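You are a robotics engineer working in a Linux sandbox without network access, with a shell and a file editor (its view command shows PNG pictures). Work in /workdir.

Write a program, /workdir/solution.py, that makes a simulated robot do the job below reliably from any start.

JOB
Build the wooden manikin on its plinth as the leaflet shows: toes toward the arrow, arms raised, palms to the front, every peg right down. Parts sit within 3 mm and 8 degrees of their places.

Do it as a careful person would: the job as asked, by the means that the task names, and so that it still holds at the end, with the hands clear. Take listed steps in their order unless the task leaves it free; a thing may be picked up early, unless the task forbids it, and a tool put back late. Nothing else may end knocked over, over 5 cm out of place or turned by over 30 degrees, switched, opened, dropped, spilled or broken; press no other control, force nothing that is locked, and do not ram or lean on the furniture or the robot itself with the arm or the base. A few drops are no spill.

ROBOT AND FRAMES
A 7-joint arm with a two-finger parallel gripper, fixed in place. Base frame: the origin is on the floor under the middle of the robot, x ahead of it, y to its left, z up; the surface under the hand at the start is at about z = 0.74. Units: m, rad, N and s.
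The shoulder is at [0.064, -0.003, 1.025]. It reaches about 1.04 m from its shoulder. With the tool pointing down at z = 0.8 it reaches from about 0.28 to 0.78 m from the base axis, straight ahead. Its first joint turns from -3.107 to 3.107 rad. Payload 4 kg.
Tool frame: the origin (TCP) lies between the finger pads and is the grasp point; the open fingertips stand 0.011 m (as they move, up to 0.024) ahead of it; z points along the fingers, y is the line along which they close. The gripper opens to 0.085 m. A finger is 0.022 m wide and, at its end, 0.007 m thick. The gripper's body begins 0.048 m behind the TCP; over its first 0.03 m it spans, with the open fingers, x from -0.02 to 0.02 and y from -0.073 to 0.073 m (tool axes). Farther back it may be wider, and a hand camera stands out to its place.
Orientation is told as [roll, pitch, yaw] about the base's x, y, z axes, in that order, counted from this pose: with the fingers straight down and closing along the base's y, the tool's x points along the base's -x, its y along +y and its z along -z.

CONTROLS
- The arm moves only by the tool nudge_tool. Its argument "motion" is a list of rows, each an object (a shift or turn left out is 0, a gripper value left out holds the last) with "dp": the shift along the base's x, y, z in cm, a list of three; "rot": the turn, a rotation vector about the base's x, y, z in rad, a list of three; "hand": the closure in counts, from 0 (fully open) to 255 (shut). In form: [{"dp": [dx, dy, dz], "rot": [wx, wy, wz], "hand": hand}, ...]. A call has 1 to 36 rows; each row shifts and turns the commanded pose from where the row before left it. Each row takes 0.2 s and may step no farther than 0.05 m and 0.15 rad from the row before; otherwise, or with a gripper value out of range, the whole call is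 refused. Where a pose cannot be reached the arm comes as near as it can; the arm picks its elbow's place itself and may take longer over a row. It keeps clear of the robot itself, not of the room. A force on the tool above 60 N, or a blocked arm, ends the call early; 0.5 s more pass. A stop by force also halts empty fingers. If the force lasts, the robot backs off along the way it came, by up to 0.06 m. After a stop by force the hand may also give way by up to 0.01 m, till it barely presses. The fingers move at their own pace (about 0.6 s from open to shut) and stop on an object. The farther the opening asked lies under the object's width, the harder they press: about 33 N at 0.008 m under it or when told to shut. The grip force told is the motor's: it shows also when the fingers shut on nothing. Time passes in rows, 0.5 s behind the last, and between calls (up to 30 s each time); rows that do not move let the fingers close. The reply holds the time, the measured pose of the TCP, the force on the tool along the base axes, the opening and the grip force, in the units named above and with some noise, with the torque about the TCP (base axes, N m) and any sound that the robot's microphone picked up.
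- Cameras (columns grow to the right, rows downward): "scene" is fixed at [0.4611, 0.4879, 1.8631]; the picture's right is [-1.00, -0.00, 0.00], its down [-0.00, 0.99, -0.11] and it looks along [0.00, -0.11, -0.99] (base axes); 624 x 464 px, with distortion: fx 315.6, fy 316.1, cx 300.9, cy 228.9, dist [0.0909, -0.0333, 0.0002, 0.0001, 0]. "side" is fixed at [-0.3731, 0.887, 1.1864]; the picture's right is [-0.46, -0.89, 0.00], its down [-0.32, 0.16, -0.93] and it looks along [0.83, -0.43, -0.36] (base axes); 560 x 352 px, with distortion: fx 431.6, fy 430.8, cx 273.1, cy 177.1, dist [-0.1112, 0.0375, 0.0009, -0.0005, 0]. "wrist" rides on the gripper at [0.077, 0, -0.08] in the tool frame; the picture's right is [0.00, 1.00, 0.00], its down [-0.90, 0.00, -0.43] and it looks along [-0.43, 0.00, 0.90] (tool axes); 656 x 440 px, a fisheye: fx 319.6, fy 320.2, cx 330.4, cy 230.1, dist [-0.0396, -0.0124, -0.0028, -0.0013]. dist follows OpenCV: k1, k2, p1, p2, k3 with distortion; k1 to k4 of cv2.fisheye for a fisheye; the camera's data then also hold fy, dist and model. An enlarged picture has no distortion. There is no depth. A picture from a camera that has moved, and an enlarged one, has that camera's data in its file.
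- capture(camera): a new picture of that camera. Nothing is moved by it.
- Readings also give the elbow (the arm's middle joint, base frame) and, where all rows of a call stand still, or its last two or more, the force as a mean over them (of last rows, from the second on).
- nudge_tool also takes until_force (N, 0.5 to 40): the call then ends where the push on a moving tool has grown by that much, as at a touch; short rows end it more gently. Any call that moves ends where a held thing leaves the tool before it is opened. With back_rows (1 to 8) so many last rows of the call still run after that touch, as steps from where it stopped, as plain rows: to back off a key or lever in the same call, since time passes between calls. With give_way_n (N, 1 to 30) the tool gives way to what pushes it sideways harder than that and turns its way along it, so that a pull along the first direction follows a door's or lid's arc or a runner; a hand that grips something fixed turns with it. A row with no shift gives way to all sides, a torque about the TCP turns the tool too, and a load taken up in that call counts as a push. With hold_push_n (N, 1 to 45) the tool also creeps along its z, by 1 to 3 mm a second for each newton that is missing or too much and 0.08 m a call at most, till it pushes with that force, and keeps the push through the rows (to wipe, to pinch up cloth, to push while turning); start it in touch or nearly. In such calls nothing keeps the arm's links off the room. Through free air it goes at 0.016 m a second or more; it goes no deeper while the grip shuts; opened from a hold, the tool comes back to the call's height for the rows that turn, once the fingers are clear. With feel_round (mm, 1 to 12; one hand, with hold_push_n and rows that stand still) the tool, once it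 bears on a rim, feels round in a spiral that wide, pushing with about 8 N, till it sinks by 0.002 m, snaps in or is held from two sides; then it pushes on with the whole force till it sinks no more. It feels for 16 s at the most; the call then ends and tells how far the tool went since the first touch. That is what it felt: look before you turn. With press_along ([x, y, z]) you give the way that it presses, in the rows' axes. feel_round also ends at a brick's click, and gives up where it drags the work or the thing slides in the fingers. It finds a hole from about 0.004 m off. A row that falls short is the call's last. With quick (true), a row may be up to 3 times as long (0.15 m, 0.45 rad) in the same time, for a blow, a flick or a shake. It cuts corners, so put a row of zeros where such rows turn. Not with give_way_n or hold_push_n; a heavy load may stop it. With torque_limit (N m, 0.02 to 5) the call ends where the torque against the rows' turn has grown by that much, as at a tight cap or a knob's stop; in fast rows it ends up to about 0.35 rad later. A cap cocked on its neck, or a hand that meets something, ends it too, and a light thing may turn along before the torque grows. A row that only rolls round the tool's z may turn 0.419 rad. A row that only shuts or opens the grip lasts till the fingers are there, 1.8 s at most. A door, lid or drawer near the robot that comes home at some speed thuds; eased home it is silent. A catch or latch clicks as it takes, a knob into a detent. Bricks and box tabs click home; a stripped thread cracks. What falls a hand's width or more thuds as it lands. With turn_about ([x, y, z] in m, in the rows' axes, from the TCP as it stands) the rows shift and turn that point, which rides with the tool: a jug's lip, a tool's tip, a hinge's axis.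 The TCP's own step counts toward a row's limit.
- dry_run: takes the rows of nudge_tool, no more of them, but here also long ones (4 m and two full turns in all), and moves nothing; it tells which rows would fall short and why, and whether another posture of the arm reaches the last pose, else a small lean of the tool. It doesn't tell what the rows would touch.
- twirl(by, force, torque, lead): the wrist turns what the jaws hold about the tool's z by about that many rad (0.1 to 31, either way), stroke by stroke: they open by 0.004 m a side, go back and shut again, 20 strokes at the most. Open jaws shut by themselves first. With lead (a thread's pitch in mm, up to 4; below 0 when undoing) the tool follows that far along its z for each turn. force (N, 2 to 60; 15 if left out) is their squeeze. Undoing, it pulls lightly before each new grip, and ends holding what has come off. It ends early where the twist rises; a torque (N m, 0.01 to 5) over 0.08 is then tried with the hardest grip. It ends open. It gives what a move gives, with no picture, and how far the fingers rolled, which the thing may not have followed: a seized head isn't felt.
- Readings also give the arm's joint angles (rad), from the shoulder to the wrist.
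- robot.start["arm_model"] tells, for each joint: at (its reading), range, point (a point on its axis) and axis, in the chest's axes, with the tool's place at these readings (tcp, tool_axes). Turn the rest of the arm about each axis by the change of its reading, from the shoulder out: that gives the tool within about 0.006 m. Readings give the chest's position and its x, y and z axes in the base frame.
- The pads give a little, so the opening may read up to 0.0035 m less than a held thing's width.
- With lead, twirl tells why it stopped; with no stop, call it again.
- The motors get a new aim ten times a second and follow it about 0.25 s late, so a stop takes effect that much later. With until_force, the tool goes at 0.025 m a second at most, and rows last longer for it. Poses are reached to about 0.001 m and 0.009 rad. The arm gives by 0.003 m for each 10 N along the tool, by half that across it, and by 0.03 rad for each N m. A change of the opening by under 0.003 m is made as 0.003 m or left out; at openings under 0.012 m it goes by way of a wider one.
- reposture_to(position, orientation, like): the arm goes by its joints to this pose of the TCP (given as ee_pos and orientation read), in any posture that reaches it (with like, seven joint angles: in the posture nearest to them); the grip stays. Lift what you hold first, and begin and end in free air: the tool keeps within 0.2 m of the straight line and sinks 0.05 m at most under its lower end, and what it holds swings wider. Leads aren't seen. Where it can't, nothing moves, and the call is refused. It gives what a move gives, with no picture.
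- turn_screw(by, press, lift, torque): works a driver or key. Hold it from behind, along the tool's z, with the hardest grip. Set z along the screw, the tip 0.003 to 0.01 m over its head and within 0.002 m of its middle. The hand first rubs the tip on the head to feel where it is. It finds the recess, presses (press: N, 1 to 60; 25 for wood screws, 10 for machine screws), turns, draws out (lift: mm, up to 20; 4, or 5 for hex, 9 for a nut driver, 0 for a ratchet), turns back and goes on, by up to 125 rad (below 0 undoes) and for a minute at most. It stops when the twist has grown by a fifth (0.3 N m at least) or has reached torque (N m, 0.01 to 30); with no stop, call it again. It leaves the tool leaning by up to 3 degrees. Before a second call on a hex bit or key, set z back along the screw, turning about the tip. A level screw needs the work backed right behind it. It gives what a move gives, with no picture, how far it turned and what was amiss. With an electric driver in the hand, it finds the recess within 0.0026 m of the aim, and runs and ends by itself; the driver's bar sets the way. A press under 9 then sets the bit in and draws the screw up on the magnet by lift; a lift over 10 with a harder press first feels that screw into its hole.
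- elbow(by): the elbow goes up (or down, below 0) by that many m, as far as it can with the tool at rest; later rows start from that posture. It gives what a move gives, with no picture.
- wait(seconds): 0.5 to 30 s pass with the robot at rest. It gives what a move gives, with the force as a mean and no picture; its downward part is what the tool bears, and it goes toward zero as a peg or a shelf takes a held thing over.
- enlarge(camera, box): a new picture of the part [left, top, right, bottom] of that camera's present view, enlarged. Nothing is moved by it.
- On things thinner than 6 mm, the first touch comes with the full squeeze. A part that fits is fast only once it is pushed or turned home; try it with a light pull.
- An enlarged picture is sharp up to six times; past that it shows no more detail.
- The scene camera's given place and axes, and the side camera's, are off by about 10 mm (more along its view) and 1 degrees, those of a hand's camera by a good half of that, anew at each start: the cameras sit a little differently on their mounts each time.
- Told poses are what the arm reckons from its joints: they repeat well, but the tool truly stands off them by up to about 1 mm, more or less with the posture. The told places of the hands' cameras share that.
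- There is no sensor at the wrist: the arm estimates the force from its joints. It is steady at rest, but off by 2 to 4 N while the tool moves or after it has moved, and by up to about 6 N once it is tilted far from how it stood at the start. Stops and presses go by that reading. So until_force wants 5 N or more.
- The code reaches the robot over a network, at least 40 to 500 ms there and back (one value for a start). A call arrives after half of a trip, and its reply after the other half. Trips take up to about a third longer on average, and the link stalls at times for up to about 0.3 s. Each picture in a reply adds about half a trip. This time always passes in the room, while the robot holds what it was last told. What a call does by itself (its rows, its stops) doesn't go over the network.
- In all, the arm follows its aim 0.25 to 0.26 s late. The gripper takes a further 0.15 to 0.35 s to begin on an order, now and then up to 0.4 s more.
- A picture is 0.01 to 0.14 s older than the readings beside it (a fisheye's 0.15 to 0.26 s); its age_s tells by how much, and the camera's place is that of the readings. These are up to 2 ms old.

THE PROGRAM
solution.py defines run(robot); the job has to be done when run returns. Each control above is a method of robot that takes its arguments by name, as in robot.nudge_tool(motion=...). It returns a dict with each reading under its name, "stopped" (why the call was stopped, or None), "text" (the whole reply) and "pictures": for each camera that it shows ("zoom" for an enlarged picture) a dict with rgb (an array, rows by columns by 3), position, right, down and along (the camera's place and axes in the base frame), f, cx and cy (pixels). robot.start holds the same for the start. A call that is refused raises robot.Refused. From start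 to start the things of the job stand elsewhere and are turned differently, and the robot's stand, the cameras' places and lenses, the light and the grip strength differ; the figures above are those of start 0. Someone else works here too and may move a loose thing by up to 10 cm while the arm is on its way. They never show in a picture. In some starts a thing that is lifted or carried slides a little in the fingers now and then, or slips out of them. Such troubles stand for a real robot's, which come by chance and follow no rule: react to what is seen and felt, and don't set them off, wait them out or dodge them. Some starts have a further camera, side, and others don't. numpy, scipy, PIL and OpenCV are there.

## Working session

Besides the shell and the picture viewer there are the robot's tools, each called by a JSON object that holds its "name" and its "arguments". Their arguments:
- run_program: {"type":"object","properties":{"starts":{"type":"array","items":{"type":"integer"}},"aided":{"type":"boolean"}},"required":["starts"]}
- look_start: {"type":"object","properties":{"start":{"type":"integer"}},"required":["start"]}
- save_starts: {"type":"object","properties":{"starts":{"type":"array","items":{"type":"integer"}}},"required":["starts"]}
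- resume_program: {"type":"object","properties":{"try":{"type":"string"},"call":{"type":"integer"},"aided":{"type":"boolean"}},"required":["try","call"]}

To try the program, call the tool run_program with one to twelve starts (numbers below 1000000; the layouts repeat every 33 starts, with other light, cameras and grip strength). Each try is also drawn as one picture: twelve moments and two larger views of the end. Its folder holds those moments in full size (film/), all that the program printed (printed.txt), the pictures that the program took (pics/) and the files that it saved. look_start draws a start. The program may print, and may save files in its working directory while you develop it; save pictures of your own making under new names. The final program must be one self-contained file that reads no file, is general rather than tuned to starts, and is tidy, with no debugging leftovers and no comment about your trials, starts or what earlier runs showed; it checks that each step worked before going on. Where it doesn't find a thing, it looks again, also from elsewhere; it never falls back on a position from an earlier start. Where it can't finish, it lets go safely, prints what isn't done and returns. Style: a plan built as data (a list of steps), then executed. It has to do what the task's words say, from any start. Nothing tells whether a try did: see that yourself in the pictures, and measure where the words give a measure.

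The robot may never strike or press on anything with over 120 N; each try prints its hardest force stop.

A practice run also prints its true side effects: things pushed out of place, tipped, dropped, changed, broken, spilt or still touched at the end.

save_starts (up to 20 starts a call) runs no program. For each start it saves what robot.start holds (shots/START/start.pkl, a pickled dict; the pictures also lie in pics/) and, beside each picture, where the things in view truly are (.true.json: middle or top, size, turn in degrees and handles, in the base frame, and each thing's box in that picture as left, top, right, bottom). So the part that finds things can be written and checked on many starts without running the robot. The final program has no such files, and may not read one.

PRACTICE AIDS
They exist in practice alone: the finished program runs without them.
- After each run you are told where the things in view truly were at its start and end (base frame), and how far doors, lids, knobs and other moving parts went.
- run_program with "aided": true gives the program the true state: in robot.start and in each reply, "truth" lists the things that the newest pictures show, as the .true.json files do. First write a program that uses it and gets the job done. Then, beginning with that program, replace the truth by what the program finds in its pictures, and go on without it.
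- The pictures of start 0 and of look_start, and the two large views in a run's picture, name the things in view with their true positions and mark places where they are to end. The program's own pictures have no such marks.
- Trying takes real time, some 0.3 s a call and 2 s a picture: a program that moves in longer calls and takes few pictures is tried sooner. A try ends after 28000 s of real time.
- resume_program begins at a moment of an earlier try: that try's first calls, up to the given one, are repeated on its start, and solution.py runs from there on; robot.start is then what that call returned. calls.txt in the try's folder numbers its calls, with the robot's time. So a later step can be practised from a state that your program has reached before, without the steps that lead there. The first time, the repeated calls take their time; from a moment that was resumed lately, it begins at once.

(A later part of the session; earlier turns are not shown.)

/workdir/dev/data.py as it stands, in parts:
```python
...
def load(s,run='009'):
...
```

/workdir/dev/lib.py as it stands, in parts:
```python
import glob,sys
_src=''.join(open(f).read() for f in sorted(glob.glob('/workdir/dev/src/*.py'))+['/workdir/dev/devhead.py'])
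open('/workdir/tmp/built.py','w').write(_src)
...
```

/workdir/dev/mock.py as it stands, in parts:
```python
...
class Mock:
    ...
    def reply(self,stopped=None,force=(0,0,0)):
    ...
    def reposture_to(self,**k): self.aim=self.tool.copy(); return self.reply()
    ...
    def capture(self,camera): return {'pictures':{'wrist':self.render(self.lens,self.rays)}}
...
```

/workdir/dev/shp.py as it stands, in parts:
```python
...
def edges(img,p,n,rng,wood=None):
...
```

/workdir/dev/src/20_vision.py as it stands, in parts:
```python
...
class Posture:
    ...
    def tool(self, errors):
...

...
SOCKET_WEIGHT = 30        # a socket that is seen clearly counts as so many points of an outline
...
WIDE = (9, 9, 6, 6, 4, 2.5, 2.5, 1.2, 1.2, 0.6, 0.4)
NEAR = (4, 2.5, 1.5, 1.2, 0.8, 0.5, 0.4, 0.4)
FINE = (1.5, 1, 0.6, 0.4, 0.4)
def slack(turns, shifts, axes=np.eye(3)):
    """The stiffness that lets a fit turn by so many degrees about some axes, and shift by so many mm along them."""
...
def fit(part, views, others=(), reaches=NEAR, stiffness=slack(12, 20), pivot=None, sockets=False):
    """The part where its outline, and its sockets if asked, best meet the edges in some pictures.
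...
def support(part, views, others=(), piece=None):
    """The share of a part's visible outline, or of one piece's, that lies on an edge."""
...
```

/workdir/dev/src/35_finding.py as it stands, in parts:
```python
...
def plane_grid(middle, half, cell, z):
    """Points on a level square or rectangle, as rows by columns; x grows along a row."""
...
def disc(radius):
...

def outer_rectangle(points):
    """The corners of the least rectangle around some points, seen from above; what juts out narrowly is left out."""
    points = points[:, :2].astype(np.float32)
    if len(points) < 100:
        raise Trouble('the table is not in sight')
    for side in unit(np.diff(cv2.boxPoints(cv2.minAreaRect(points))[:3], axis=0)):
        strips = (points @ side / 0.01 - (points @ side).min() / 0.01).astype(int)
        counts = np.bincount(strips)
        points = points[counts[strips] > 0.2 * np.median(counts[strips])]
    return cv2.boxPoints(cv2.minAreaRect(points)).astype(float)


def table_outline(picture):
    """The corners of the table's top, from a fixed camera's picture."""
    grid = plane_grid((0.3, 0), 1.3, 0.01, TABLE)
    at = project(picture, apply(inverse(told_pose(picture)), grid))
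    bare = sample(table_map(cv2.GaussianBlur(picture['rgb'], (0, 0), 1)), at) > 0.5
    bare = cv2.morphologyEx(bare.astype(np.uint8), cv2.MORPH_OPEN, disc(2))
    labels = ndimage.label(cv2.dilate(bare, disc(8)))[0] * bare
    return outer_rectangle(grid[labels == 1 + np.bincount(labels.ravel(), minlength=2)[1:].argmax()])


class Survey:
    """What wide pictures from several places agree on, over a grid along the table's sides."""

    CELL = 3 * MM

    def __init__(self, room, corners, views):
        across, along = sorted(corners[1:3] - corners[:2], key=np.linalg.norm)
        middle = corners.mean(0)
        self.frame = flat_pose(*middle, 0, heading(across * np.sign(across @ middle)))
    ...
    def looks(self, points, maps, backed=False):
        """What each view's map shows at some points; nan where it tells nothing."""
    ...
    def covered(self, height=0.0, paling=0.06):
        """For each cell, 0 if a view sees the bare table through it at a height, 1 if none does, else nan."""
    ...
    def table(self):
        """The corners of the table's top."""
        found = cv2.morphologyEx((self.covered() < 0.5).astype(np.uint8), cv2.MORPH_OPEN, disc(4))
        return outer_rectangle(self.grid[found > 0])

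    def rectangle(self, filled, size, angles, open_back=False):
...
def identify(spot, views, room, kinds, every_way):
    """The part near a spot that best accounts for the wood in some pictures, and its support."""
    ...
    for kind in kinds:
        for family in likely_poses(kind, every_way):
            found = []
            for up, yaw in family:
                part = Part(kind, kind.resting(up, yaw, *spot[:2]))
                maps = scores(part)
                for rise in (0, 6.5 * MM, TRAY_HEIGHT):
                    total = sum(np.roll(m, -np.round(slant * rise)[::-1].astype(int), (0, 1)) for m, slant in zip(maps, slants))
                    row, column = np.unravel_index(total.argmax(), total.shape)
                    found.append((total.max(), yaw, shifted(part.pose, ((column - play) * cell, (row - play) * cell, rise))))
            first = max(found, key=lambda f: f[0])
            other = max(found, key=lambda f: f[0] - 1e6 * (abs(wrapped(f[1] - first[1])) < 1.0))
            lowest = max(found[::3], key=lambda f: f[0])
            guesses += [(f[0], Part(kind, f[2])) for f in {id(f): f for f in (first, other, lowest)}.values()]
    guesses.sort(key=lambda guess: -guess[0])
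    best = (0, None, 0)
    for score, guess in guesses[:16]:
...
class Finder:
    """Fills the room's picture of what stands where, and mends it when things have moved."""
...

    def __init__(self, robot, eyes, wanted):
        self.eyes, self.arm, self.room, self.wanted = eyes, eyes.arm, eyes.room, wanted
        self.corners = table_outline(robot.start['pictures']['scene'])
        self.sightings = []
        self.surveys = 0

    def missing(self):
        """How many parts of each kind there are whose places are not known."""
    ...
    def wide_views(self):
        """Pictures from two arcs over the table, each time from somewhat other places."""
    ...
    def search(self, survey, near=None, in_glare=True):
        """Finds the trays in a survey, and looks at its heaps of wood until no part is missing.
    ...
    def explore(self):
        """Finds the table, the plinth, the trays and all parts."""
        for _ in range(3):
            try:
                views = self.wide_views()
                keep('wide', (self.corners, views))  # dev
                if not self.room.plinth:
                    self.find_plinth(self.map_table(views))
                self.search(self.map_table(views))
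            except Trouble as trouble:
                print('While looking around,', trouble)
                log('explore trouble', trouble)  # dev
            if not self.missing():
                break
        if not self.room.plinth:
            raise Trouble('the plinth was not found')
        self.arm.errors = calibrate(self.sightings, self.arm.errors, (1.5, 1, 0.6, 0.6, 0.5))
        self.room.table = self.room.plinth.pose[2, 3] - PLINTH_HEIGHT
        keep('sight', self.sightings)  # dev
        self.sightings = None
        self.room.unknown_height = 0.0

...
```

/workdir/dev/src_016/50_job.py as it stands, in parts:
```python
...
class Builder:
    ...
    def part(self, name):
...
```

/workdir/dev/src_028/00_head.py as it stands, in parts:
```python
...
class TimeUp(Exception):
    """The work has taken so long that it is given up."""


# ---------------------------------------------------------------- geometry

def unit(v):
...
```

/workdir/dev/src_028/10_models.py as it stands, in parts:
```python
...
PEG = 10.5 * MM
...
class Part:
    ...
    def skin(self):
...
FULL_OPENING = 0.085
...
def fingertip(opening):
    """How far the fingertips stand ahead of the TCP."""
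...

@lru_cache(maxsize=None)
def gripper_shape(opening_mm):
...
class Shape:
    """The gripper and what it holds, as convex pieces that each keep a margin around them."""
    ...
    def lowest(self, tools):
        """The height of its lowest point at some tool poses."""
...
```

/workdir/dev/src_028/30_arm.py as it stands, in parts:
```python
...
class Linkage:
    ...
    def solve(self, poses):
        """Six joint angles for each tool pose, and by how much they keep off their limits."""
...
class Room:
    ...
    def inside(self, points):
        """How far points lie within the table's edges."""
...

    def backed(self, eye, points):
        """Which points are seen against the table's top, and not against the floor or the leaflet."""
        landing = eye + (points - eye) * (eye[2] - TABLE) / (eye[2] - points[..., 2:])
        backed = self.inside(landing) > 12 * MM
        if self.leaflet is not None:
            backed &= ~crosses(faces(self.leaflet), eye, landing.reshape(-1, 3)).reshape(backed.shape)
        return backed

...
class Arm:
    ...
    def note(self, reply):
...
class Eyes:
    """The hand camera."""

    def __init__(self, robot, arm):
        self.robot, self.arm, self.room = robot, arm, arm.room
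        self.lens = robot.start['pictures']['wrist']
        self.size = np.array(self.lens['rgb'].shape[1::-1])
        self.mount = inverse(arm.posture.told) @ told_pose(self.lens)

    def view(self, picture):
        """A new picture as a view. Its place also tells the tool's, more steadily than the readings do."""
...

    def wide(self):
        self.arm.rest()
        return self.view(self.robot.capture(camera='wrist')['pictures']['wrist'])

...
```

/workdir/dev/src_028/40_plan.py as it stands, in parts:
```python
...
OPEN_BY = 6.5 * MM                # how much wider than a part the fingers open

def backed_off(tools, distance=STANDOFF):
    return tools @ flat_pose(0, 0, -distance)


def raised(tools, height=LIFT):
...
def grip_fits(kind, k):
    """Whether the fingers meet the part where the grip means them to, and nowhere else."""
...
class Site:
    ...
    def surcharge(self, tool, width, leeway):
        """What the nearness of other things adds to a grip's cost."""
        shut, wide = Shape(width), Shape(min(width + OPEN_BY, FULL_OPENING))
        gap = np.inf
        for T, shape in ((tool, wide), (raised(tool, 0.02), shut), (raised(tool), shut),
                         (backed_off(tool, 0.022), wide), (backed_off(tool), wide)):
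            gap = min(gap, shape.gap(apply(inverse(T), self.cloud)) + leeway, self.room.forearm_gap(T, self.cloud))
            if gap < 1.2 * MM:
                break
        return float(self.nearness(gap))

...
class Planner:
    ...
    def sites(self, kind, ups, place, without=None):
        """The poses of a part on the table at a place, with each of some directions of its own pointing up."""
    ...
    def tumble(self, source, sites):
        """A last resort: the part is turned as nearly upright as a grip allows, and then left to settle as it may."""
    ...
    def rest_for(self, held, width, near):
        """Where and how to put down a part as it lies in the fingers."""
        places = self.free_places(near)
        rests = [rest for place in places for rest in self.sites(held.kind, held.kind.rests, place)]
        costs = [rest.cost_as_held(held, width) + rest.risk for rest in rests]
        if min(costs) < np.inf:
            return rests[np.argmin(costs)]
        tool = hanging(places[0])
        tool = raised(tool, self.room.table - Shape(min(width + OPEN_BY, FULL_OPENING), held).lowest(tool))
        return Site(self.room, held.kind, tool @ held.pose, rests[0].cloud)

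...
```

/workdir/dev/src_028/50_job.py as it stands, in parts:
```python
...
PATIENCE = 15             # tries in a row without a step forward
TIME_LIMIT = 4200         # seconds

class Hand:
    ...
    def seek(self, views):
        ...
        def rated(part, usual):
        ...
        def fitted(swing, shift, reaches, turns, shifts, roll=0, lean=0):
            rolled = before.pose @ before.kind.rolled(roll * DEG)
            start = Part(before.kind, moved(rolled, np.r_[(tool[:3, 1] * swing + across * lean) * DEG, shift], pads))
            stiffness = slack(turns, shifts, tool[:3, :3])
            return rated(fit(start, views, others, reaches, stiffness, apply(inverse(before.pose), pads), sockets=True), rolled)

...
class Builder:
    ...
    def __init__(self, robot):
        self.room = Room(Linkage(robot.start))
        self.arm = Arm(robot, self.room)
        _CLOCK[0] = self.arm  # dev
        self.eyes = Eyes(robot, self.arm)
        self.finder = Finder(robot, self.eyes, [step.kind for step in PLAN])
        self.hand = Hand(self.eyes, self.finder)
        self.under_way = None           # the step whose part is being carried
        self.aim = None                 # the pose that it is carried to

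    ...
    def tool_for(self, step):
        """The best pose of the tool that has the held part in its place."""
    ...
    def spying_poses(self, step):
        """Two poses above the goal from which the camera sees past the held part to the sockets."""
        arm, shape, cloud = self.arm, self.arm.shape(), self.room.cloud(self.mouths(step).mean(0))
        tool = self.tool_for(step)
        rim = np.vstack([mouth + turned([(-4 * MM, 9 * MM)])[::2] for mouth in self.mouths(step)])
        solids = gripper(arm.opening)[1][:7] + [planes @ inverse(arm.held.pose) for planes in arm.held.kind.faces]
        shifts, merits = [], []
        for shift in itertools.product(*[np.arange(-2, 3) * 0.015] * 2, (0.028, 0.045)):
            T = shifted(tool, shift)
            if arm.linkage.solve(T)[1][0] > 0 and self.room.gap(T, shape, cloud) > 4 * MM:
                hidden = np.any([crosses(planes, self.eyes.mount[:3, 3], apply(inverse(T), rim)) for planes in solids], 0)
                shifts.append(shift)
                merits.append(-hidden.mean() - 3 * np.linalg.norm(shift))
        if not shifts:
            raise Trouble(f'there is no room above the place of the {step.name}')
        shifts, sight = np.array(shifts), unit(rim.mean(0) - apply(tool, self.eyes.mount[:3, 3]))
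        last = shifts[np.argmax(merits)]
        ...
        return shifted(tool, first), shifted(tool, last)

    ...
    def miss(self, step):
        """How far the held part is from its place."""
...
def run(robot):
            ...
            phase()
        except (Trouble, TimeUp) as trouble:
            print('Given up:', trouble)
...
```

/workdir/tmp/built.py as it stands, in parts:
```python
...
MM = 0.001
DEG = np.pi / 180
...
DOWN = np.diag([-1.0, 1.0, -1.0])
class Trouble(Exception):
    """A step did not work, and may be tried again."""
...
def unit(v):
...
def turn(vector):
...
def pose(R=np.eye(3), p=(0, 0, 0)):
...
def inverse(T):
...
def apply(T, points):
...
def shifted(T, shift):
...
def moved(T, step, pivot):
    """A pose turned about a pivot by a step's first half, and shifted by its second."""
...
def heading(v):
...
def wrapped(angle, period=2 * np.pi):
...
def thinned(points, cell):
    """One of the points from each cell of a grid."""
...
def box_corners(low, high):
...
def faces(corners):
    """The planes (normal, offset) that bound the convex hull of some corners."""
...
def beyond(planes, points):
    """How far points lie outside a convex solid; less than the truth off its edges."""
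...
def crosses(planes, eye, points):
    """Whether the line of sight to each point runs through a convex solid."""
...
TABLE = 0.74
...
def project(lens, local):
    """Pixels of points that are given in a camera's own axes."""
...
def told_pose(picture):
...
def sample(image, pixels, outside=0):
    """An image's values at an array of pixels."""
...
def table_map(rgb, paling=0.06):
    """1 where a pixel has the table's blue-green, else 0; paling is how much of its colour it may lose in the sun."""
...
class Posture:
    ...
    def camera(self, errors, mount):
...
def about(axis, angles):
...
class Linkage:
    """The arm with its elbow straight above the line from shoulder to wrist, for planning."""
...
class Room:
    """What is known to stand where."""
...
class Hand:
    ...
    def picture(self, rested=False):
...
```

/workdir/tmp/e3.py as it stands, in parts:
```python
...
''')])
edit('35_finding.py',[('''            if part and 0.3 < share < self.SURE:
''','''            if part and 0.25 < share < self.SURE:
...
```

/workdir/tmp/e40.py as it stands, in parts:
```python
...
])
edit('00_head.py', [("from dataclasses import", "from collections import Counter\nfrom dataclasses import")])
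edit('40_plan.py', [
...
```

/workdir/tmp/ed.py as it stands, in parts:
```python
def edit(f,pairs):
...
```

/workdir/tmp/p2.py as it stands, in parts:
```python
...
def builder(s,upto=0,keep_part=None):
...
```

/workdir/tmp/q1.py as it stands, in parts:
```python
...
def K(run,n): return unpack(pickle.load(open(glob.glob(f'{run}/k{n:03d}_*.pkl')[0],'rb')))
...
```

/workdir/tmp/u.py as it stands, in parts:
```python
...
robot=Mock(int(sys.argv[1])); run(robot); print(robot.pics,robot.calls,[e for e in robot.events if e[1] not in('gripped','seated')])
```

View /workdir/tmp/a.png

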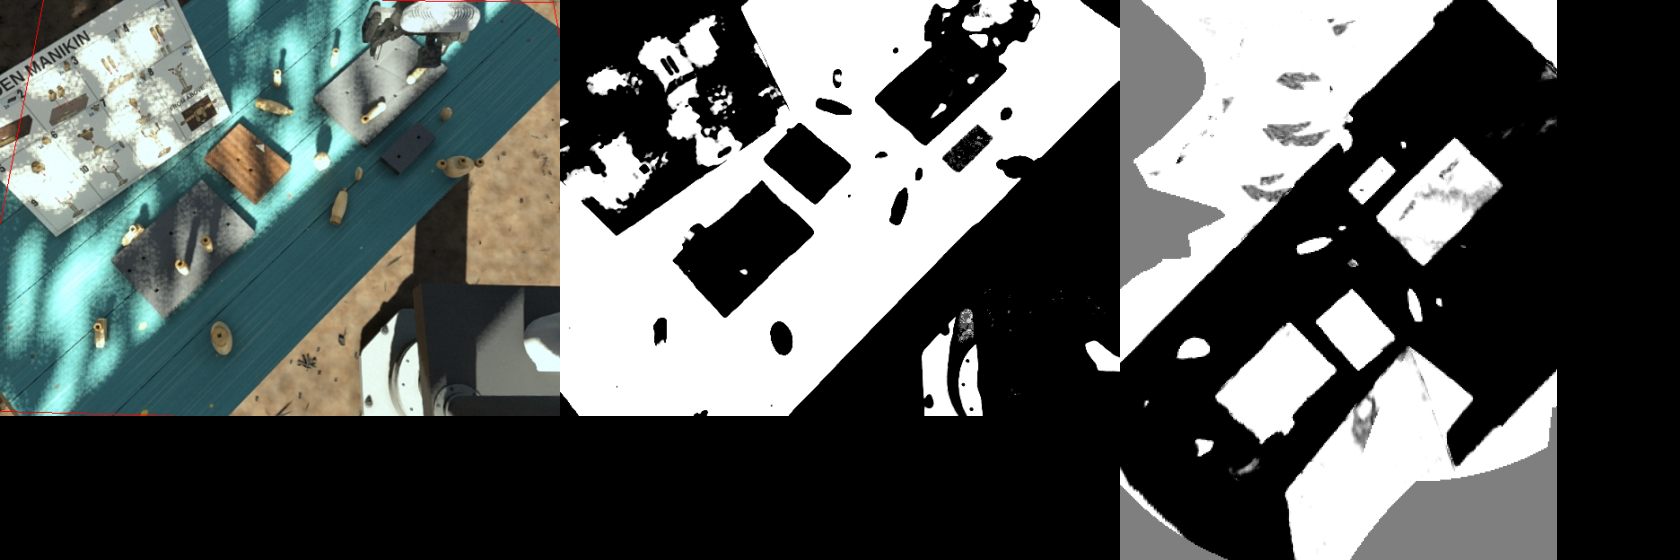

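```bash
cd /workdir/tmp; cat > e.py <<'E'
from ed import *
edit('35_finding.py',[(("def table_outline(picture):","class Survey:"),'''def table_outline(picture):
    """The corners of the table's top, from a fixed camera's picture; it may go on beyond the picture's edges."""
    grid = plane_grid((0.3, 0), 1.3, 0.01, TABLE)
    at = project(picture, apply(inverse(told_pose(picture)), grid))
    shown = sample(table_map(cv2.GaussianBlur(picture['rgb'], (0, 0), 1)), at, np.nan)
    bare = cv2.morphologyEx((shown > 0.5).astype(np.uint8), cv2.MORPH_OPEN, disc(2))
    labels = ndimage.label(cv2.dilate(bare, disc(8)))[0] * bare
    top = labels == 1 + np.bincount(labels.ravel(), minlength=2)[1:].argmax()

    def around_top(yaw):
        flat = grid @ turn(Z * yaw)[:, :2]
        return ((flat >= flat[top].min(0, initial=9)) & (flat <= flat[top].max(0, initial=-9))).all(2)

    box = min(map(around_top, np.arange(90) * DEG), key=lambda cells: np.isfinite(shown[cells]).sum())
    return outer_rectangle(grid[top | box & np.isnan(shown)])


''')])
E
python3 e.py; cat > n9.py <<'E'
from q1 import *
from data import load
out=[]
for f in sorted(glob.glob('/workdir/shots/*/start.pkl'),key=lambda f:int(f.split('/')[-2])):
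    s=int(f.split('/')[-2]); st=pickle.load(open(f,'rb')); t=time.time(); c=table_outline(st['pictures']['scene'])
    across, along = sorted(c[1:3] - c[:2], key=np.linalg.norm); m=c.mean(0)
    tr=json.load(open(f'/workdir/shots/{s}/pics/000_scene.true.json')); tr=tr if isinstance(tr,list) else next(v for v in tr.values() if isinstance(v,list))
    P=np.array([t.get('centre',t.get('middle')) for t in tr])[:,:2]; E=ConvexHull(c).equations
    out.append((s,np.linalg.norm(across),np.linalg.norm(along),wrapped(heading(across*np.sign(across@m)),np.pi/4)/DEG,-(P@E[:,:2].T+E[:,2]).max()))
o=np.array(out); print(len(o),o.min(0),o.max(0),time.time()-t)
for r in o:
    if abs(r[1]-.7)>.035 or abs(r[2]-1.3)>.06 or abs(r[3])>1.6 or r[4]<.03: print(r)
E
python3 n9.py
```

```text
76 [ 0.     0.66   1.14  -0.993  0.005] [269.      0.928   1.329  11.976   0.148] 0.32427096366882324
[4.    0.69  1.2   0.    0.063]
[5.    0.7   1.3   0.    0.026]
[8.    0.785 1.329 0.    0.148]
[14.     0.718  1.316 -0.843  0.028]
[18.     0.719  1.318  0.988  0.025]
[19.     0.696  1.298 -0.37   0.029]
[35.     0.72   1.324  0.971  0.016]
[241.      0.686   1.223   0.      0.074]
[244.      0.706   1.14    0.988   0.09 ]
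[248.      0.718   1.305   0.993   0.021]
[249.      0.707   1.303   1.652   0.005]
[250.      0.928   1.277  11.976   0.081]
[253.      0.696   1.23    0.971   0.048]
[262.      0.714   1.315   0.      0.028]
[263.      0.66    1.3     0.      0.063]
```

```bash
cd /workdir/tmp; cat > e.py <<'E'
from ed import *
edit('35_finding.py',[("""        return ((flat >= flat[top].min(0, initial=9)) & (flat <= flat[top].max(0, initial=-9))).all(2)
""","""        low, high = np.percentile(flat[top], (3, 97), axis=0)
        return ((flat > low) & (flat < high)).all(2)
"""),("    top = labels == 1 + np.bincount(labels.ravel(), minlength=2)[1:].argmax()\n","    top = labels == 1 + np.bincount(labels.ravel(), minlength=2)[1:].argmax()\n    if not top.any():\n        raise Trouble('the table is not in sight')\n")])
E
python3 e.py; python3 n9.py
```

```text
76 [ 0.     0.66   1.12  -0.988  0.005] [269.      0.829   1.329  11.944   0.116] 0.2809767723083496
[4.    0.69  1.2   0.    0.063]
[5.    0.7   1.3   0.    0.026]
[7.    0.7   1.21  0.    0.046]
[18.     0.71   1.32   0.     0.019]
[19.     0.696  1.298 -0.37   0.029]
[24.     0.72   1.32   1.736  0.087]
[35.     0.719  1.323  0.674  0.014]
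[239.      0.719   1.309   3.18    0.098]
[241.      0.686   1.216   0.      0.074]
[244.      0.73    1.12    8.531   0.076]
[248.      0.707   1.308  -0.      0.013]
[249.      0.707   1.303   1.652   0.005]
[250.      0.829   1.239  11.944   0.07 ]
[253.      0.697   1.2     1.469   0.047]
[254.      0.708   1.3     4.338   0.046]
[255.      0.73    1.328   4.236   0.116]
[262.      0.714   1.315   0.      0.028]
[263.      0.66    1.3     0.      0.063]
[266.      0.693   1.287  -0.      0.029]
```

```bash
cd /workdir/tmp; cat > n10.py <<'E'
from q1 import *
res={}
for run in sorted(glob.glob('/workdir/runs/02[4-7]_start*')+glob.glob('/workdir/runs/030*')):
    s=int(run.split('start')[-1]); st=pickle.load(open(f'/workdir/shots/{s%33}/start.pkl','rb'))
    corners,wide=K(run,1)
    if s==250: corners=table_outline(pickle.load(open(f'/workdir/shots/250/start.pkl','rb'))['pictures']['scene'])
    c=Survey(Room(Linkage(st)),corners,wide).table()
    across, along = sorted(c[1:3] - c[:2], key=np.linalg.norm); m=c.mean(0)
    res[s]=(np.linalg.norm(across),np.linalg.norm(along),wrapped(heading(across*np.sign(across@m)),np.pi/4)/DEG,*m)
pickle.dump(res,open(sys.argv[1],'wb'))
E
python3 n10.py old.pkl; cat > e.py <<'E'
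from ed import *
edit('35_finding.py',[(("def outer_rectangle(points):","class Survey:"),'''def table_corners(grid, top, seen):
    """The table's corners, from the cells of a grid that show its top and those that are seen at all.

    Its sides run along the longest edges in sight; what juts out narrowly is left out.
    """
    rim = grid[top & ndimage.binary_dilation(seen & ~top)][:, :2]
    if len(rim) < 50:
        raise Trouble('the table is not in sight')

    def strips(points, side, width):
        return ((points @ side - (points @ side).min()) / width).astype(int)

    def straightness(sides):
        counts = [np.bincount(strips(rim, side, 2 * MM) + 20, minlength=2000).astype(float) for side in sides]
        return np.sum(ndimage.gaussian_filter1d(counts, 4) ** 2)

    sides, points = max(about(Z, np.arange(0, 90, 0.25) * DEG)[:, :2, :2], key=straightness), grid[top][:, :2]
    for side in sides:
        counts = np.bincount(strips(points, side, 0.02))[strips(points, side, 0.02)]
        points = points[counts > 0.2 * np.median(counts)]
    return box_corners((points @ sides.T).min(0), (points @ sides.T).max(0))[[0, 1, 3, 2]] @ sides


def table_outline(picture):
    """The corners of the table's top, from a fixed camera's picture."""
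    grid = plane_grid((0.3, 0), 1.3, 0.01, TABLE)
    at = project(picture, apply(inverse(told_pose(picture)), grid))
    shown = sample(table_map(cv2.GaussianBlur(picture['rgb'], (0, 0), 1)), at, np.nan)
    bare = cv2.morphologyEx((shown > 0.5).astype(np.uint8), cv2.MORPH_OPEN, disc(2))
    labels = ndimage.label(cv2.dilate(bare, disc(8)))[0] * bare
    return table_corners(grid, labels == 1 + np.bincount(labels.ravel(), minlength=2)[1:].argmax(), np.isfinite(shown))


'''),
("""        found = cv2.morphologyEx((self.covered() < 0.5).astype(np.uint8), cv2.MORPH_OPEN, disc(4))
        return outer_rectangle(self.grid[found > 0])
""","""        covered = self.covered()
        top = cv2.morphologyEx((covered < 0.5).astype(np.uint8), cv2.MORPH_OPEN, disc(4)) > 0
        return table_corners(self.grid, top, np.isfinite(covered))
""")])
E
python3 e.py; python3 n9.py & python3 n10.py new.pkl; wait; python3 - <<'E'
import pickle,numpy as np
np.set_printoptions(precision=3,suppress=True,linewidth=200)
a,b=(pickle.load(open(f,'rb')) for f in('old.pkl','new.pkl'))
print(np.std(list(a.values()),0)[:3],np.std(list(b.values()),0)[:3],np.mean(list(a.values()),0)[:3],np.mean(list(b.values()),0)[:3])
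for s in a:
    if np.abs((np.array(a[s])-b[s])/(.025,.04,1.2,.015,.015)).max()>1: print(s,np.array(a[s]),np.array(b[s]))
E
```

```text
76 [ 0.     0.658  1.117 -1.25   0.004] [269.      0.722   1.32    1.5     0.115] 0.06868672370910645
[4.    0.69  1.19  0.    0.063]
[ 5.     0.708  1.3   -1.     0.024]
[ 7.     0.7    1.219 -0.25   0.049]
[14.     0.719  1.316 -0.75   0.028]
[18.     0.71   1.32   0.     0.019]
[19.     0.693  1.294  0.     0.028]
[35.     0.72   1.32   0.75   0.014]
[241.      0.686   1.216   0.      0.074]
[244.      0.693   1.117   0.      0.088]
[248.      0.715   1.307   0.25    0.015]
[249.      0.708   1.3     1.5     0.004]
[250.      0.658   1.294   0.      0.021]
[253.      0.696   1.197   1.      0.048]
[262.      0.714   1.315   0.      0.028]
[263.      0.66    1.28    0.      0.063]
[0.018 0.019 0.373] [0.02  0.02  0.474] [0.703 1.306 0.136] [ 0.703  1.307 -0.044]
163 [ 0.669  1.329 -0.     0.583  0.511] [ 0.64   1.331 -0.25   0.572  0.5  ]
250 [ 0.719  1.31  -0.395  0.465  0.524] [ 0.719  1.32  -2.5    0.47   0.519]
```

```bash
cd /workdir/tmp; grep -n "def capture" -A6 ../dev/mock.py; grep -n "Trouble(\|NoWay('" ../dev/src/*.py | grep -v class | sed 's/.*src\///; s/  */ /g' | cut -c1-130; cat > build.py <<'E'
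import glob,re,ast,sys
src=''.join(open(f).read() for f in sorted(glob.glob('/workdir/dev/src/*.py')))
lines=[l for l in src.split('\n') if not l.rstrip().endswith('# dev')]
src='\n'.join(lines)
src=re.sub(r'\n\n+(# -{20,})',r'\n\n\n\1',src)
ast.parse(src); open(sys.argv[1],'w').write(src)
print(len(lines),'lines;',[sum(len(l)>n for l in lines) for n in (120,125,130)])
E
python3 build.py final.py
```

```text
121:    def capture(self,camera): return {'pictures':{'wrist':self.render(self.lens,self.rays)}}
122-    def enlarge(self,camera,box):
123-        assert 0<=box[0]<box[2]<=656 and 0<=box[1]<box[3]<=440,box
124-        r=self.rays[[box[1],box[3]-1],[box[0],box[2]-1]]; r=r[:,:2]/r[:,2:]; N=440; f=N/np.ptp(r,axis=0).max(); c=N/2-f*r.mean(0)
125-        u=np.dstack(np.meshgrid(np.arange(N),np.arange(N)))
126-        return {'pictures':{'zoom':self.render({'f':f,'cx':c[0],'cy':c[1]},unit(np.dstack([(u-c)/f,np.ones((N,N))])))}}
30_arm.py:166: raise Trouble(f'the {lost.kind.name} slipped out of the fingers')
30_arm.py:194: raise Trouble(f'a move was refused: {refusal}') from refusal
30_arm.py:270: raise NoWay('a pose is out of reach')
30_arm.py:290: raise NoWay('there is no clear way')
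30_arm.py:309: raise Trouble('the arm was stopped on its way')
30_arm.py:317: raise NoWay('the arm fell short')
30_arm.py:391: raise Trouble('a place cannot be looked at')
35_finding.py:21: raise Trouble('the table is not in sight')
35_finding.py:106: raise Trouble('the plinth is not in sight')
35_finding.py:318: raise Trouble('the plinth is not where it seemed to be')
35_finding.py:407: raise Trouble('the plinth was not found')
35_finding.py:443: raise Trouble('the plinth is not to be found')
50_job.py:57: raise Trouble(f'the {part.kind.name} is not where it was')
50_job.py:79: raise Trouble(f'the fingers did not close on the {part.kind.name}')
50_job.py:90: raise Trouble(f'the fingers cannot get at the {part.kind.name}')
50_job.py:254: raise Trouble(f'the {step.name} is not in its place')
50_job.py:275: raise Trouble(f'the {step.name} does not go down')
50_job.py:293: raise Trouble(f'the {step.name} cannot be set in as it lies in the fingers')
50_job.py:311: raise Trouble(f'there is no room above the place of the {step.name}')
50_job.py:329: raise Trouble(f'the {step.name} is not seen well in the fingers')
50_job.py:333: raise Trouble(f'the place of the {step.name} is not seen where it was')
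50_job.py:390: raise Trouble(f'the {step.name} does not find its socket')
50_job.py:438: raise Trouble(f'the {steps[0].name} is not to be found')
50_job.py:471: raise Trouble('there were too many tries in vain')
2318 lines; [43, 22, 5]
```

```bash
cd /workdir/tmp; cat > e.py <<'E'
from ed import *
edit('50_job.py',[
("f'the {part.kind.name} is not where it was'","f'no {part.kind.name} at the place last seen'"),
("f'the {step.name} is not in its place'","f'the {step.name} did not end up in place'"),
("f'the {step.name} does not go down'","f'the {step.name} did not go right down'"),
("f'the {step.name} cannot be set in as it lies in the fingers'","f'the {step.name} cannot be set in with this grip'"),
("f'the {step.name} is not seen well in the fingers'","f'the {step.name} cannot be seen well in the fingers'"),
("f'the {step.name} does not find its socket'","f'the {step.name} did not find the socket'"),
("f'the {steps[0].name} is not to be found'","f'the {steps[0].name} cannot be found'"),
("Finder(robot, self.eyes, ","Finder(self.eyes, "),
("TIME_LIMIT = 4200 ","TIME_LIMIT = 5400 "),
("            except Trouble as trouble:\n                print('Trouble:', trouble)","            except SETBACKS as trouble:\n                print('Trouble:', trouble)"),
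("        except (Trouble, TimeUp) as trouble:","        except (*SETBACKS, TimeUp, robot.Refused) as trouble:"),
])
edit('35_finding.py',[("def __init__(self, robot, eyes, wanted):","def __init__(self, eyes, wanted):"),
("        self.corners = table_outline(robot.start['pictures']['scene'])\n","        self.corners = None             # of the table's top\n"),
("            try:\n                views = self.wide_views()\n","            try:\n                if not self.room.plinth:\n                    self.corners = table_outline(self.eyes.overview())\n                views = self.wide_views()\n"),
("            except Trouble as trouble:\n                print('While looking around,'","            except SETBACKS as trouble:\n                print('While looking around,'")])
edit('30_arm.py',[('    """The hand camera."""','    """The cameras."""'),("    def wide(self):","    def overview(self):\n        return self.robot.capture(camera='scene')['pictures']['scene']\n\n    def wide(self):")])
edit('00_head.py',[('''    """The work has taken so long that it is given up."""
''','''    """The work has taken so long that it is given up."""


SETBACKS = (Trouble, ValueError)        # the latter where pictures leave nothing to fit
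''')])
edit('/workdir/dev/mock.py',[("def capture(self,camera): return {'pictures':{'wrist':","def capture(self,camera): return self.start if camera=='scene' else {'pictures':{'wrist':")])
E
python3 e.py; cd ../dev/src; awk 'length>120 && !/# dev$/{print FILENAME":"FNR": "$0}' *.py
```

```text
10_models.py:124:                  [(-.45, 0, .89), *((x, side * y, z) for x, y, z in ((-.13, .93, .34), Y, (.2, .6, -.8)) for side in (1, -1))],
10_models.py:132:             [((0, 0, 19), Y, 0), ((0, 0, 17), X, 1.2), END_TO_END, *(((0, 0, 17), (1, y, 0), 1.4) for y in (-.15, .15))])
20_vision.py:290:         found += [np.r_[point, way, miss, SOCKET_WEIGHT * np.clip(votes.max() / 4 - 1.5, 0, 1)] for way, miss in zip(ways, misses)]
20_vision.py:323:         for view, measure in itertools.product(views, [edge_misses] + [socket_misses] * int(sockets and reach < 3 * MM)):
20_vision.py:357:     return np.mean([support(fit(part, [view], others, NEAR[1:4] + FINE * 2, slack(6, 3)), [view], others) for view in views])
30_arm.py:88:         """Whether a loose part could be where it seems to be: at the height of the table or a stand, and not inside one."""
30_arm.py:90:             beyond(stand.kind.faces[0] @ inverse(stand.pose), part.middle) > 0 for stand in (self.plinth, *self.trays) if stand)
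30_arm.py:216:         spins = (np.round(spin / self.TURN_STEP) + list(itertools.product((-1, 0, 1), (-1, 0, 1), (0,)))) * self.TURN_STEP
30_arm.py:234:         """Joint angles along many ways to a goal. They pass over or beside both ends; half of them keep low for long."""
30_arm.py:268:         """Tool poses, a row apart, on a short way to the goal that keeps clear of the room; each detour gives another."""
30_arm.py:302:             self.note(self.robot.reposture_to(position=self.reply['ee_pos'], orientation=self.reply['orientation'], like=like))
30_arm.py:387:             free = (tools[j] for j in np.argsort(costs) if margins[j] > 0.05 and self.room.gap(tools[j], shape, cloud) > 0.025)
35_finding.py:6:     xs, ys = (c + np.arange(-round(h / cell), round(h / cell) + 1) * cell for c, h in zip(middle, np.broadcast_to(half, 2)))
35_finding.py:56:         self.grid = apply(self.frame, plane_grid((0, 0), np.linalg.norm([across, along], axis=1) / 2 + 0.04, self.CELL, TABLE))
35_finding.py:73:         return 1 - np.fmax.reduce(self.looks(self.grid + Z * height, [table_map(view.rgb, paling) for view in self.views]))
35_finding.py:135:             found = [self.rectangle(filled, np.ptp(kind.corners, axis=0)[:2], np.arange(0, 180, 2) * DEG) for kind in kinds]
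35_finding.py:213:                 cv2.fillConvexPoly(shade, cv2.convexHull((((flat - spot[:2]) / cell + size) * 8).astype(np.int32)), 1, shift=3)
35_finding.py:228:                     total = sum(np.roll(m, -np.round(slant * rise)[::-1].astype(int), (0, 1)) for m, slant in zip(maps, slants))
35_finding.py:230:                     found.append((total.max(), yaw, shifted(part.pose, ((column - play) * cell, (row - play) * cell, rise))))
35_finding.py:251:     found = [fit(Part(part.kind, moved(part.pose, np.r_[lean, shift], part.pose[:3, 3])), views[:4], others, WIDE, slack(20, 15))
35_finding.py:261:     """The plinth turned so that the pictures show its arrow lighter, and its sockets darker, than the wood on both sides."""
35_finding.py:296:         stations = [(0.6, bearing, 0.05) for bearing in bearings[::2]] + [(0.46, bearing, -0.1) for bearing in bearings[-2::-2]]
35_finding.py:313:         views = self.eyes.look_around(plinth.middle, 0.23, 7, distances=(0.36, 0.2), rolls=(0, 1.5, 1.5, 0, -1.5, -1.5, 0))
35_finding.py:340:                 part, share = max((part, share), identify(part.middle, views, self.room, self.missing(), True), key=lambda f: f[1])
35_finding.py:346:             if not part or share < 0.3 or (share > self.SURE and np.linalg.norm((part.middle - spot)[:2]) < 0.03) or again:
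35_finding.py:387:             spot = spots[np.argmin(np.linalg.norm(spots - (self.arm.tool[:3, 3] if near is None else near), axis=1) + doubts)]
40_plan.py:24:     return backed_off(np.array([pose(turn(Z * side) @ turn(Y * tilt) @ turn(Z * roll) @ DOWN, point) for tilt, side, roll
40_plan.py:60:         self.risk = 3.0 if T[2, 2] > 0.99 else 2.0      # the cost of putting the part down here; on its peg it may topple
40_plan.py:75:             height = np.minimum(Shape(width).lowest(tools[those]), Shape(min(width + OPEN_BY, FULL_OPENING)).lowest(tools[those]))
40_plan.py:79:             margin = np.min([self.room.linkage.solve(T)[1] for T in (tools[those], backed_off(tools[those]), raised(tools[those]))], 0)
40_plan.py:107:             self.surcharges[k] = self.surcharge(self.pose @ grips[k], widths[k], self.leeway) if grip_fits(self.kind, k) else np.inf
40_plan.py:137:         costs = np.array([target.costs[usable] + more for target, more in zip(targets, onward)]) + (own + source.costs)[usable]
40_plan.py:193:         return self.tumble(source, self.sites(kind, thinned(unit(self.room.chance.normal(size=(99, 3))), 0.8), places[0], part))
40_plan.py:226:             if gaps.min() > min(gaps[0] - 0.5 * MM, 5 * MM) and self.room.inside(end) > min(self.room.inside(part.middle), 0.08):
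40_plan.py:232:         """Where the shut fingertips begin and end a stroke that shoves a part out of a tight place, and its shift; or None."""
40_plan.py:243:                 margins = np.min([room.linkage.solve(T)[1] for T in (starts, ends, backed_off(starts), backed_off(ends))], 0)
50_job.py:123:             return rated(fit(start, views, others, reaches, stiffness, apply(inverse(before.pose), pads), sockets=True), rolled)
50_job.py:128:             found += [fitted(swing, 0 * Z, NEAR, 8, (4, 0.6, 4), lean=lean) for swing in (0, -6, 6) for lean in (-12, -6, 6, 12)]
50_job.py:209:         return np.array([apply(part.pose, part.kind.sockets[k]) for part, (_, k) in zip(self.parents(step), step.sockets)])
50_job.py:291:         costs = [site.cost_as_held(held, self.arm.opening) + np.linalg.norm(difference(site.pose, self.aim)[0]) * 2 for site in sites]
50_job.py:307:                 hidden = np.any([crosses(planes, self.eyes.mount[:3, 3], apply(inverse(T), rim)) for planes in solids], 0)
50_job.py:369:             if np.linalg.norm(miss[:2]) > 3.5 * MM or miss[2] > PEG + 0.3 * MM or self.arm.load.pose[2, 2] < np.cos(9 * DEG):
50_job.py:485:     for phase, deadline, name in ((builder.build, TIME_LIMIT, 'the last check'), (builder.withdraw, np.inf, 'drawing back')):
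```

```bash
cd /workdir/tmp; cat > e.py <<'E'
from ed import *
edit('10_models.py',[
("[(-.45, 0, .89), *((x, side * y, z) for x, y, z in ((-.13, .93, .34), Y, (.2, .6, -.8)) for side in (1, -1))],",
 "[(-.45, 0, .89),\n                  *((x, side * y, z) for x, y, z in ((-.13, .93, .34), Y, (.2, .6, -.8)) for side in (1, -1))],"),
("END_TO_END, *(((0, 0, 17), (1, y, 0), 1.4) for y in (-.15, .15))])","END_TO_END,\n             *(((0, 0, 17), (1, y, 0), 1.4) for y in (-.15, .15))])")])
edit('20_vision.py',[
("        found += [np.r_[point, way, miss, SOCKET_WEIGHT * np.clip(votes.max() / 4 - 1.5, 0, 1)] for way, miss in zip(ways, misses)]",
 "        clear = SOCKET_WEIGHT * np.clip(votes.max() / 4 - 1.5, 0, 1)\n        found += [np.r_[point, way, miss, clear] for way, miss in zip(ways, misses)]"),
("        for view, measure in itertools.product(views, [edge_misses] + [socket_misses] * int(sockets and reach < 3 * MM)):",
 "        measures = (edge_misses, socket_misses) if sockets and reach < 3 * MM else (edge_misses,)\n        for view, measure in itertools.product(views, measures):"),
("    return np.mean([support(fit(part, [view], others, NEAR[1:4] + FINE * 2, slack(6, 3)), [view], others) for view in views])",
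 "    return np.mean([support(fit(part, [view], others, NEAR[1:4] + FINE * 2, slack(6, 3)), [view], others)\n                    for view in views])")])
edit('30_arm.py',[
(('        """Whether a loose part could be where','    def backed('),'''        """Whether a loose part could be where it seems to be: as high as the table or a stand, and not inside one."""
        stands = [stand.kind.faces[0] @ inverse(stand.pose) for stand in (self.plinth, *self.trays) if stand]
        return (abs(part.skin[:, 2].min() - TABLE - 0.012) < 0.018
                and all(beyond(planes, part.middle) > 0 for planes in stands))

'''),
("        spins = (np.round(spin / self.TURN_STEP) + list(itertools.product((-1, 0, 1), (-1, 0, 1), (0,)))) * self.TURN_STEP",
 "        neighbours = list(itertools.product((-1, 0, 1), (-1, 0, 1), (0,)))\n        spins = (np.round(spin / self.TURN_STEP) + neighbours) * self.TURN_STEP"),
("They pass over or beside both ends; half of them keep low for long.","They pass over or beside both ends; half of them keep low."),
("on a short way to the goal that keeps clear of the room; each detour gives another.","on a short way to the goal that is clear of the room; each detour gives another."),
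("self.note(self.robot.reposture_to(position=self.reply['ee_pos'], orientation=self.reply['orientation'], like=like))",
 "self.note(self.robot.reposture_to(position=self.reply['ee_pos'], orientation=self.reply['orientation'],\n                                              like=like))"),
("free = (tools[j] for j in np.argsort(costs) if margins","free = (tools[j] for j in np.argsort(costs)\n                    if margins")])
edit('35_finding.py',[
("* cell for c, h in zip(middle, np.broadcast_to(half, 2)))","* cell\n              for c, h in zip(middle, np.broadcast_to(half, 2)))"),
("        self.grid = apply(self.frame, plane_grid((0, 0), np.linalg.norm([across, along], axis=1) / 2 + 0.04, self.CELL, TABLE))",
 "        half = np.linalg.norm([across, along], axis=1) / 2 + 0.04\n        self.grid = apply(self.frame, plane_grid((0, 0), half, self.CELL, TABLE))"),
("        return 1 - np.fmax.reduce(self.looks(self.grid + Z * height, [table_map(view.rgb, paling) for view in self.views]))",
 "        maps = [table_map(view.rgb, paling) for view in self.views]\n        return 1 - np.fmax.reduce(self.looks(self.grid + Z * height, maps))"),
("np.arange(0, 180, 2) * DEG) for kind in kinds]","np.arange(0, 180, 2) * DEG)\n                     for kind in kinds]"),
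("                cv2.fillConvexPoly(shade, cv2.convexHull((((flat - spot[:2]) / cell + size) * 8).astype(np.int32)), 1, shift=3)",
 "                eighths = ((flat - spot[:2]) / cell + size) * 8\n                cv2.fillConvexPoly(shade, cv2.convexHull(eighths.astype(np.int32)), 1, shift=3)"),
("(0, 1)) for m, slant in zip(maps, slants))","(0, 1))\n                                for m, slant in zip(maps, slants))"),
("                    found.append((total.max(), yaw, shifted(part.pose, ((column - play) * cell, (row - play) * cell, rise))))",
 "                    shift = ((column - play) * cell, (line - play) * cell, rise)\n                    found.append((total.max(), yaw, shifted(part.pose, shift)))"),
("row, column = np.unravel_index","line, column = np.unravel_index"),
("""    found = [fit(Part(part.kind, moved(part.pose, np.r_[lean, shift], part.pose[:3, 3])), views[:4], others, WIDE, slack(20, 15))
             for lean, shift in itertools.product(leans, shifts)]
""","""    starts = [moved(part.pose, np.r_[lean, shift], part.pose[:3, 3]) for lean in leans for shift in shifts]
    found = [fit(Part(part.kind, start), views[:4], others, WIDE, slack(20, 15)) for start in starts]
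"""),
("The plinth turned so that the pictures show its arrow lighter, and its sockets darker, than the wood on both sides.","The plinth turned so that its arrow looks lighter, and its sockets darker, than the wood on both sides."),
("        stations = [(0.6, bearing, 0.05) for bearing in bearings[::2]] + [(0.46, bearing, -0.1) for bearing in bearings[-2::-2]]",
 "        stations = [(0.6, bearing, 0.05) for bearing in bearings[::2]]\n        stations += [(0.46, bearing, -0.1) for bearing in bearings[-2::-2]]"),
("distances=(0.36, 0.2), rolls=(0, 1.5","distances=(0.36, 0.2),\n                                      rolls=(0, 1.5"),
("                part, share = max((part, share), identify(part.middle, views, self.room, self.missing(), True), key=lambda f: f[1])",
 "                tilted = identify(part.middle, views, self.room, self.missing(), True)\n                part, share = max((part, share), tilted, key=lambda f: f[1])"),
("            if not part or share < 0.3 or (share > self.SURE and np.linalg.norm((part.middle - spot)[:2]) < 0.03) or again:",
 "            sure = share > self.SURE and np.linalg.norm((part.middle - spot)[:2]) < 0.03\n            if sure or again or share < 0.3:"),
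("            spot = spots[np.argmin(np.linalg.norm(spots - (self.arm.tool[:3, 3] if near is None else near), axis=1) + doubts)]",
 "            start = self.arm.tool[:3, 3] if near is None else near\n            spot = spots[np.argmin(np.linalg.norm(spots - start, axis=1) + doubts)]")])
edit('40_plan.py',[
(("    return backed_off(np.array([pose(turn(Z * side)","@lru_cache"),"""    around = np.arange(8) * np.pi / 4
    tools = [pose(turn(Z * side) @ turn(Y * tilt) @ turn(Z * roll) @ DOWN, point)
             for tilt, side, roll in itertools.product(tilts, around, around)]
    return backed_off(np.array(tools), fingertip(0.0))


"""),
("# the cost of putting the part down here; on its peg it may topple","# the cost of putting the part down; on its peg it may topple"),
("            height = np.minimum(Shape(width).lowest(tools[those]), Shape(min(width + OPEN_BY, FULL_OPENING)).lowest(tools[those]))",
 "            height = np.minimum(Shape(width).lowest(tools[those]), Shape(opened(width)).lowest(tools[those]))"),
("Shape(width), Shape(min(width + OPEN_BY, FULL_OPENING))\n","Shape(width), Shape(opened(width))\n"),
("Shape(min(width + OPEN_BY, FULL_OPENING), held)","Shape(opened(width), held)"),
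("def backed_off(tools,","def opened(width):\n    return min(width + OPEN_BY, FULL_OPENING)\n\n\ndef backed_off(tools,"),
("            margin = np.min([self.room.linkage.solve(T)[1] for T in (tools[those], backed_off(tools[those]), raised(tools[those]))], 0)",
 "            stages = (tools[those], backed_off(tools[those]), raised(tools[those]))\n            margin = np.min([self.room.linkage.solve(T)[1] for T in stages], 0)"),
("            self.surcharges[k] = self.surcharge(self.pose @ grips[k], widths[k], self.leeway) if grip_fits(self.kind, k) else np.inf",
 "            fits = grip_fits(self.kind, k)\n            self.surcharges[k] = self.surcharge(self.pose @ grips[k], widths[k], self.leeway) if fits else np.inf"),
("for target, more in zip(targets, onward)]) + (own + source.costs)[usable]","for target, more in zip(targets, onward)])\n        costs += (own + source.costs)[usable]"),
("        return self.tumble(source, self.sites(kind, thinned(unit(self.room.chance.normal(size=(99, 3))), 0.8), places[0], part))",
 "        ups = thinned(unit(self.room.chance.normal(size=(99, 3))), 0.8)\n        return self.tumble(source, self.sites(kind, ups, places[0], part))"),
("            if gaps.min() > min(gaps[0] - 0.5 * MM, 5 * MM) and self.room.inside(end) > min(self.room.inside(part.middle), 0.08):",
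 "            on_table = self.room.inside(end) > min(self.room.inside(part.middle), 0.08)\n            if on_table and gaps.min() > min(gaps[0] - 0.5 * MM, 5 * MM):"),
("Where the shut fingertips begin and end a stroke that shoves a part out of a tight place, and its shift; or None.","The start and end of a stroke of the shut fingers that shoves a part out of a tight place, and its shift."),
("                margins = np.min([room.linkage.solve(T)[1] for T in (starts, ends, backed_off(starts), backed_off(ends))], 0)",
 "                stages = (starts, ends, backed_off(starts), backed_off(ends))\n                margins = np.min([room.linkage.solve(T)[1] for T in stages], 0)")])
edit('50_job.py',[
("""            stiffness = slack(turns, shifts, tool[:3, :3])
            return rated(fit(start, views, others, reaches, stiffness, apply(inverse(before.pose), pads), sockets=True), rolled)""",
"""            stiffness, pivot = slack(turns, shifts, tool[:3, :3]), apply(inverse(before.pose), pads)
            return rated(fit(start, views, others, reaches, stiffness, pivot, sockets=True), rolled)"""),
("lean=lean) for swing in (0, -6, 6) for lean","lean=lean)\n                      for swing in (0, -6, 6) for lean"),
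("part.kind.sockets[k]) for part, (_, k) in zip(","part.kind.sockets[k])\n                         for part, (_, k) in zip("),
("self.aim)[0]) * 2 for site in sites]","self.aim)[0]) * 2\n                 for site in sites]"),
("                hidden = np.any([crosses(planes, self.eyes.mount[:3, 3], apply(inverse(T), rim)) for planes in solids], 0)",
 "                hidden = np.any([crosses(planes, eye, apply(inverse(T), rim)) for planes in solids], 0)"),
("        tool = self.tool_for(step)\n        rim =","        tool, eye = self.tool_for(step), self.eyes.mount[:3, 3]\n        rim ="),
("apply(tool, self.eyes.mount[:3, 3]))","apply(tool, eye))"),
("            if np.linalg.norm(miss[:2]) > 3.5 * MM or miss[2] > PEG + 0.3 * MM or self.arm.load.pose[2, 2] < np.cos(9 * DEG):",
 "            askew = self.arm.load.pose[2, 2] < np.cos(9 * DEG)\n            if askew or np.linalg.norm(miss[:2]) > 3.5 * MM or miss[2] > PEG + 0.3 * MM:"),
("    for phase, deadline, name in ((builder.build, TIME_LIMIT, 'the last check'), (builder.withdraw, np.inf, 'drawing back')):",
 "    phases = ((builder.build, TIME_LIMIT, 'the last check'), (builder.withdraw, np.inf, 'drawing back'))\n    for phase, deadline, name in phases:")])
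E
python3 e.py && python3 build.py final.py && cat > lint.py <<'E'
import ast,re,sys,builtins
src=open(sys.argv[1]).read(); tree=ast.parse(src)
names=[n.id for n in ast.walk(tree) if isinstance(n,ast.Name) and isinstance(n.ctx,ast.Load)]+[n.attr for n in ast.walk(tree) if isinstance(n,ast.Attribute) and isinstance(n.ctx,ast.Load)]
defs=[n.name for n in ast.walk(tree) if isinstance(n,(ast.FunctionDef,ast.ClassDef))]
stores=[n.id for n in ast.walk(tree) if isinstance(n,ast.Name) and isinstance(n.ctx,ast.Store)]
attrs=[n.attr for n in ast.walk(tree) if isinstance(n,ast.Attribute) and isinstance(n.ctx,ast.Store)]
imports=[a.asname or a.name for n in ast.walk(tree) if isinstance(n,(ast.Import,ast.ImportFrom)) for a in n.names]
args=[a.arg for n in ast.walk(tree) if isinstance(n,ast.arguments) for a in n.args+([n.kwarg] if n.kwarg else [])]
exc=[n.name for n in ast.walk(tree) if isinstance(n,ast.ExceptHandler)]
print('unused',{d for d in defs+stores+attrs+imports if d not in names})
print('undefined',{n.id for n in ast.walk(tree) if isinstance(n,ast.Name)}-set(defs+stores+imports+args+exc+dir(builtins)))
for f in ast.walk(tree):
    if isinstance(f,ast.FunctionDef):
        ld={n.id for n in ast.walk(f) if isinstance(n,ast.Name) and isinstance(n.ctx,ast.Load)}
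        un={n.id for n in ast.walk(f) if isinstance(n,ast.Name) and isinstance(n.ctx,ast.Store)}|{a.arg for a in f.args.args}
        if un-ld-{'_','self'}: print(f.name,un-ld-{'_','self'})
print([l for l in src.split('\n') if re.search(r'\bdev\b|\blog\(|keep\(|open\(|_CLOCK|_LOG|truth|start \d',l)])
E
python3 lint.py final.py; grep -n '#' final.py | grep -v -- '-----' | sed 's/.*# /# /' | tr '\n' ' '; (timeout 900 python3 u.py 20 > m13.txt 2>&1 &); (timeout 900 python3 u.py 30 > m30.txt 2>&1 &)
```

```text
2364 lines; [0, 0, 0]
unused {'__post_init__', '_', '__init__', 'KINDS', 'PAD_WIDTH', 'PAD_LENGTH'}
undefined set()
['    """How far points lie outside a convex solid; less than the truth off its edges."""', '        light = sign * np.log([sample(view.rgb, view.pixels(spots))[:, 2] + 10 for view in views])']
# the latter where pictures leave nothing to fit # A part's origin is the root of its peg, z runs up the figure and the figure faces -y. # convex pieces # the middle of each socket's mouth # in how many turns about z it looks the same # directions that point up when it lies or stands on a flat top # (point, closing line, cost) # the point and line about which it may roll in the fingers # its map of wood, which the room fills in # parts that were in the fingers when it was taken # a socket that is seen clearly counts as so many points of an outline # things that are not found yet stand no higher # the lines that bound the table's top # parts that went missing, where they were last # the least that it moves along and about a base axis # the part in the fingers, in the tool's frame # how much of the room to spare a way gives up, and that way # of the table's top # calibration needs their edges alone # how far the empty hand goes straight along its fingers, and a part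 straight up # how much wider than a part the fingers open # how much closer to things the fingers may come than in a plan # the cost of putting the part down; on its peg it may topple # only its peg shows how it lies in the fingers # the tool's pose in the part's frame # (the name of a part, the number of its socket) for each peg # about the vertical, from the plinth # The leaflet's order; it leaves free which side of a pair comes first. # Where a peg tries for its socket: mm away from the camera, and sideways. # How a peg that sticks in the mouth is eased in: a step aside (mm along x and y), then a push (N). # how high over its place a part is lined up # a part that stands no higher than this is right down # tries in a row without a step forward # seconds # the step whose part is being carried # the pose that it is carried to 
```

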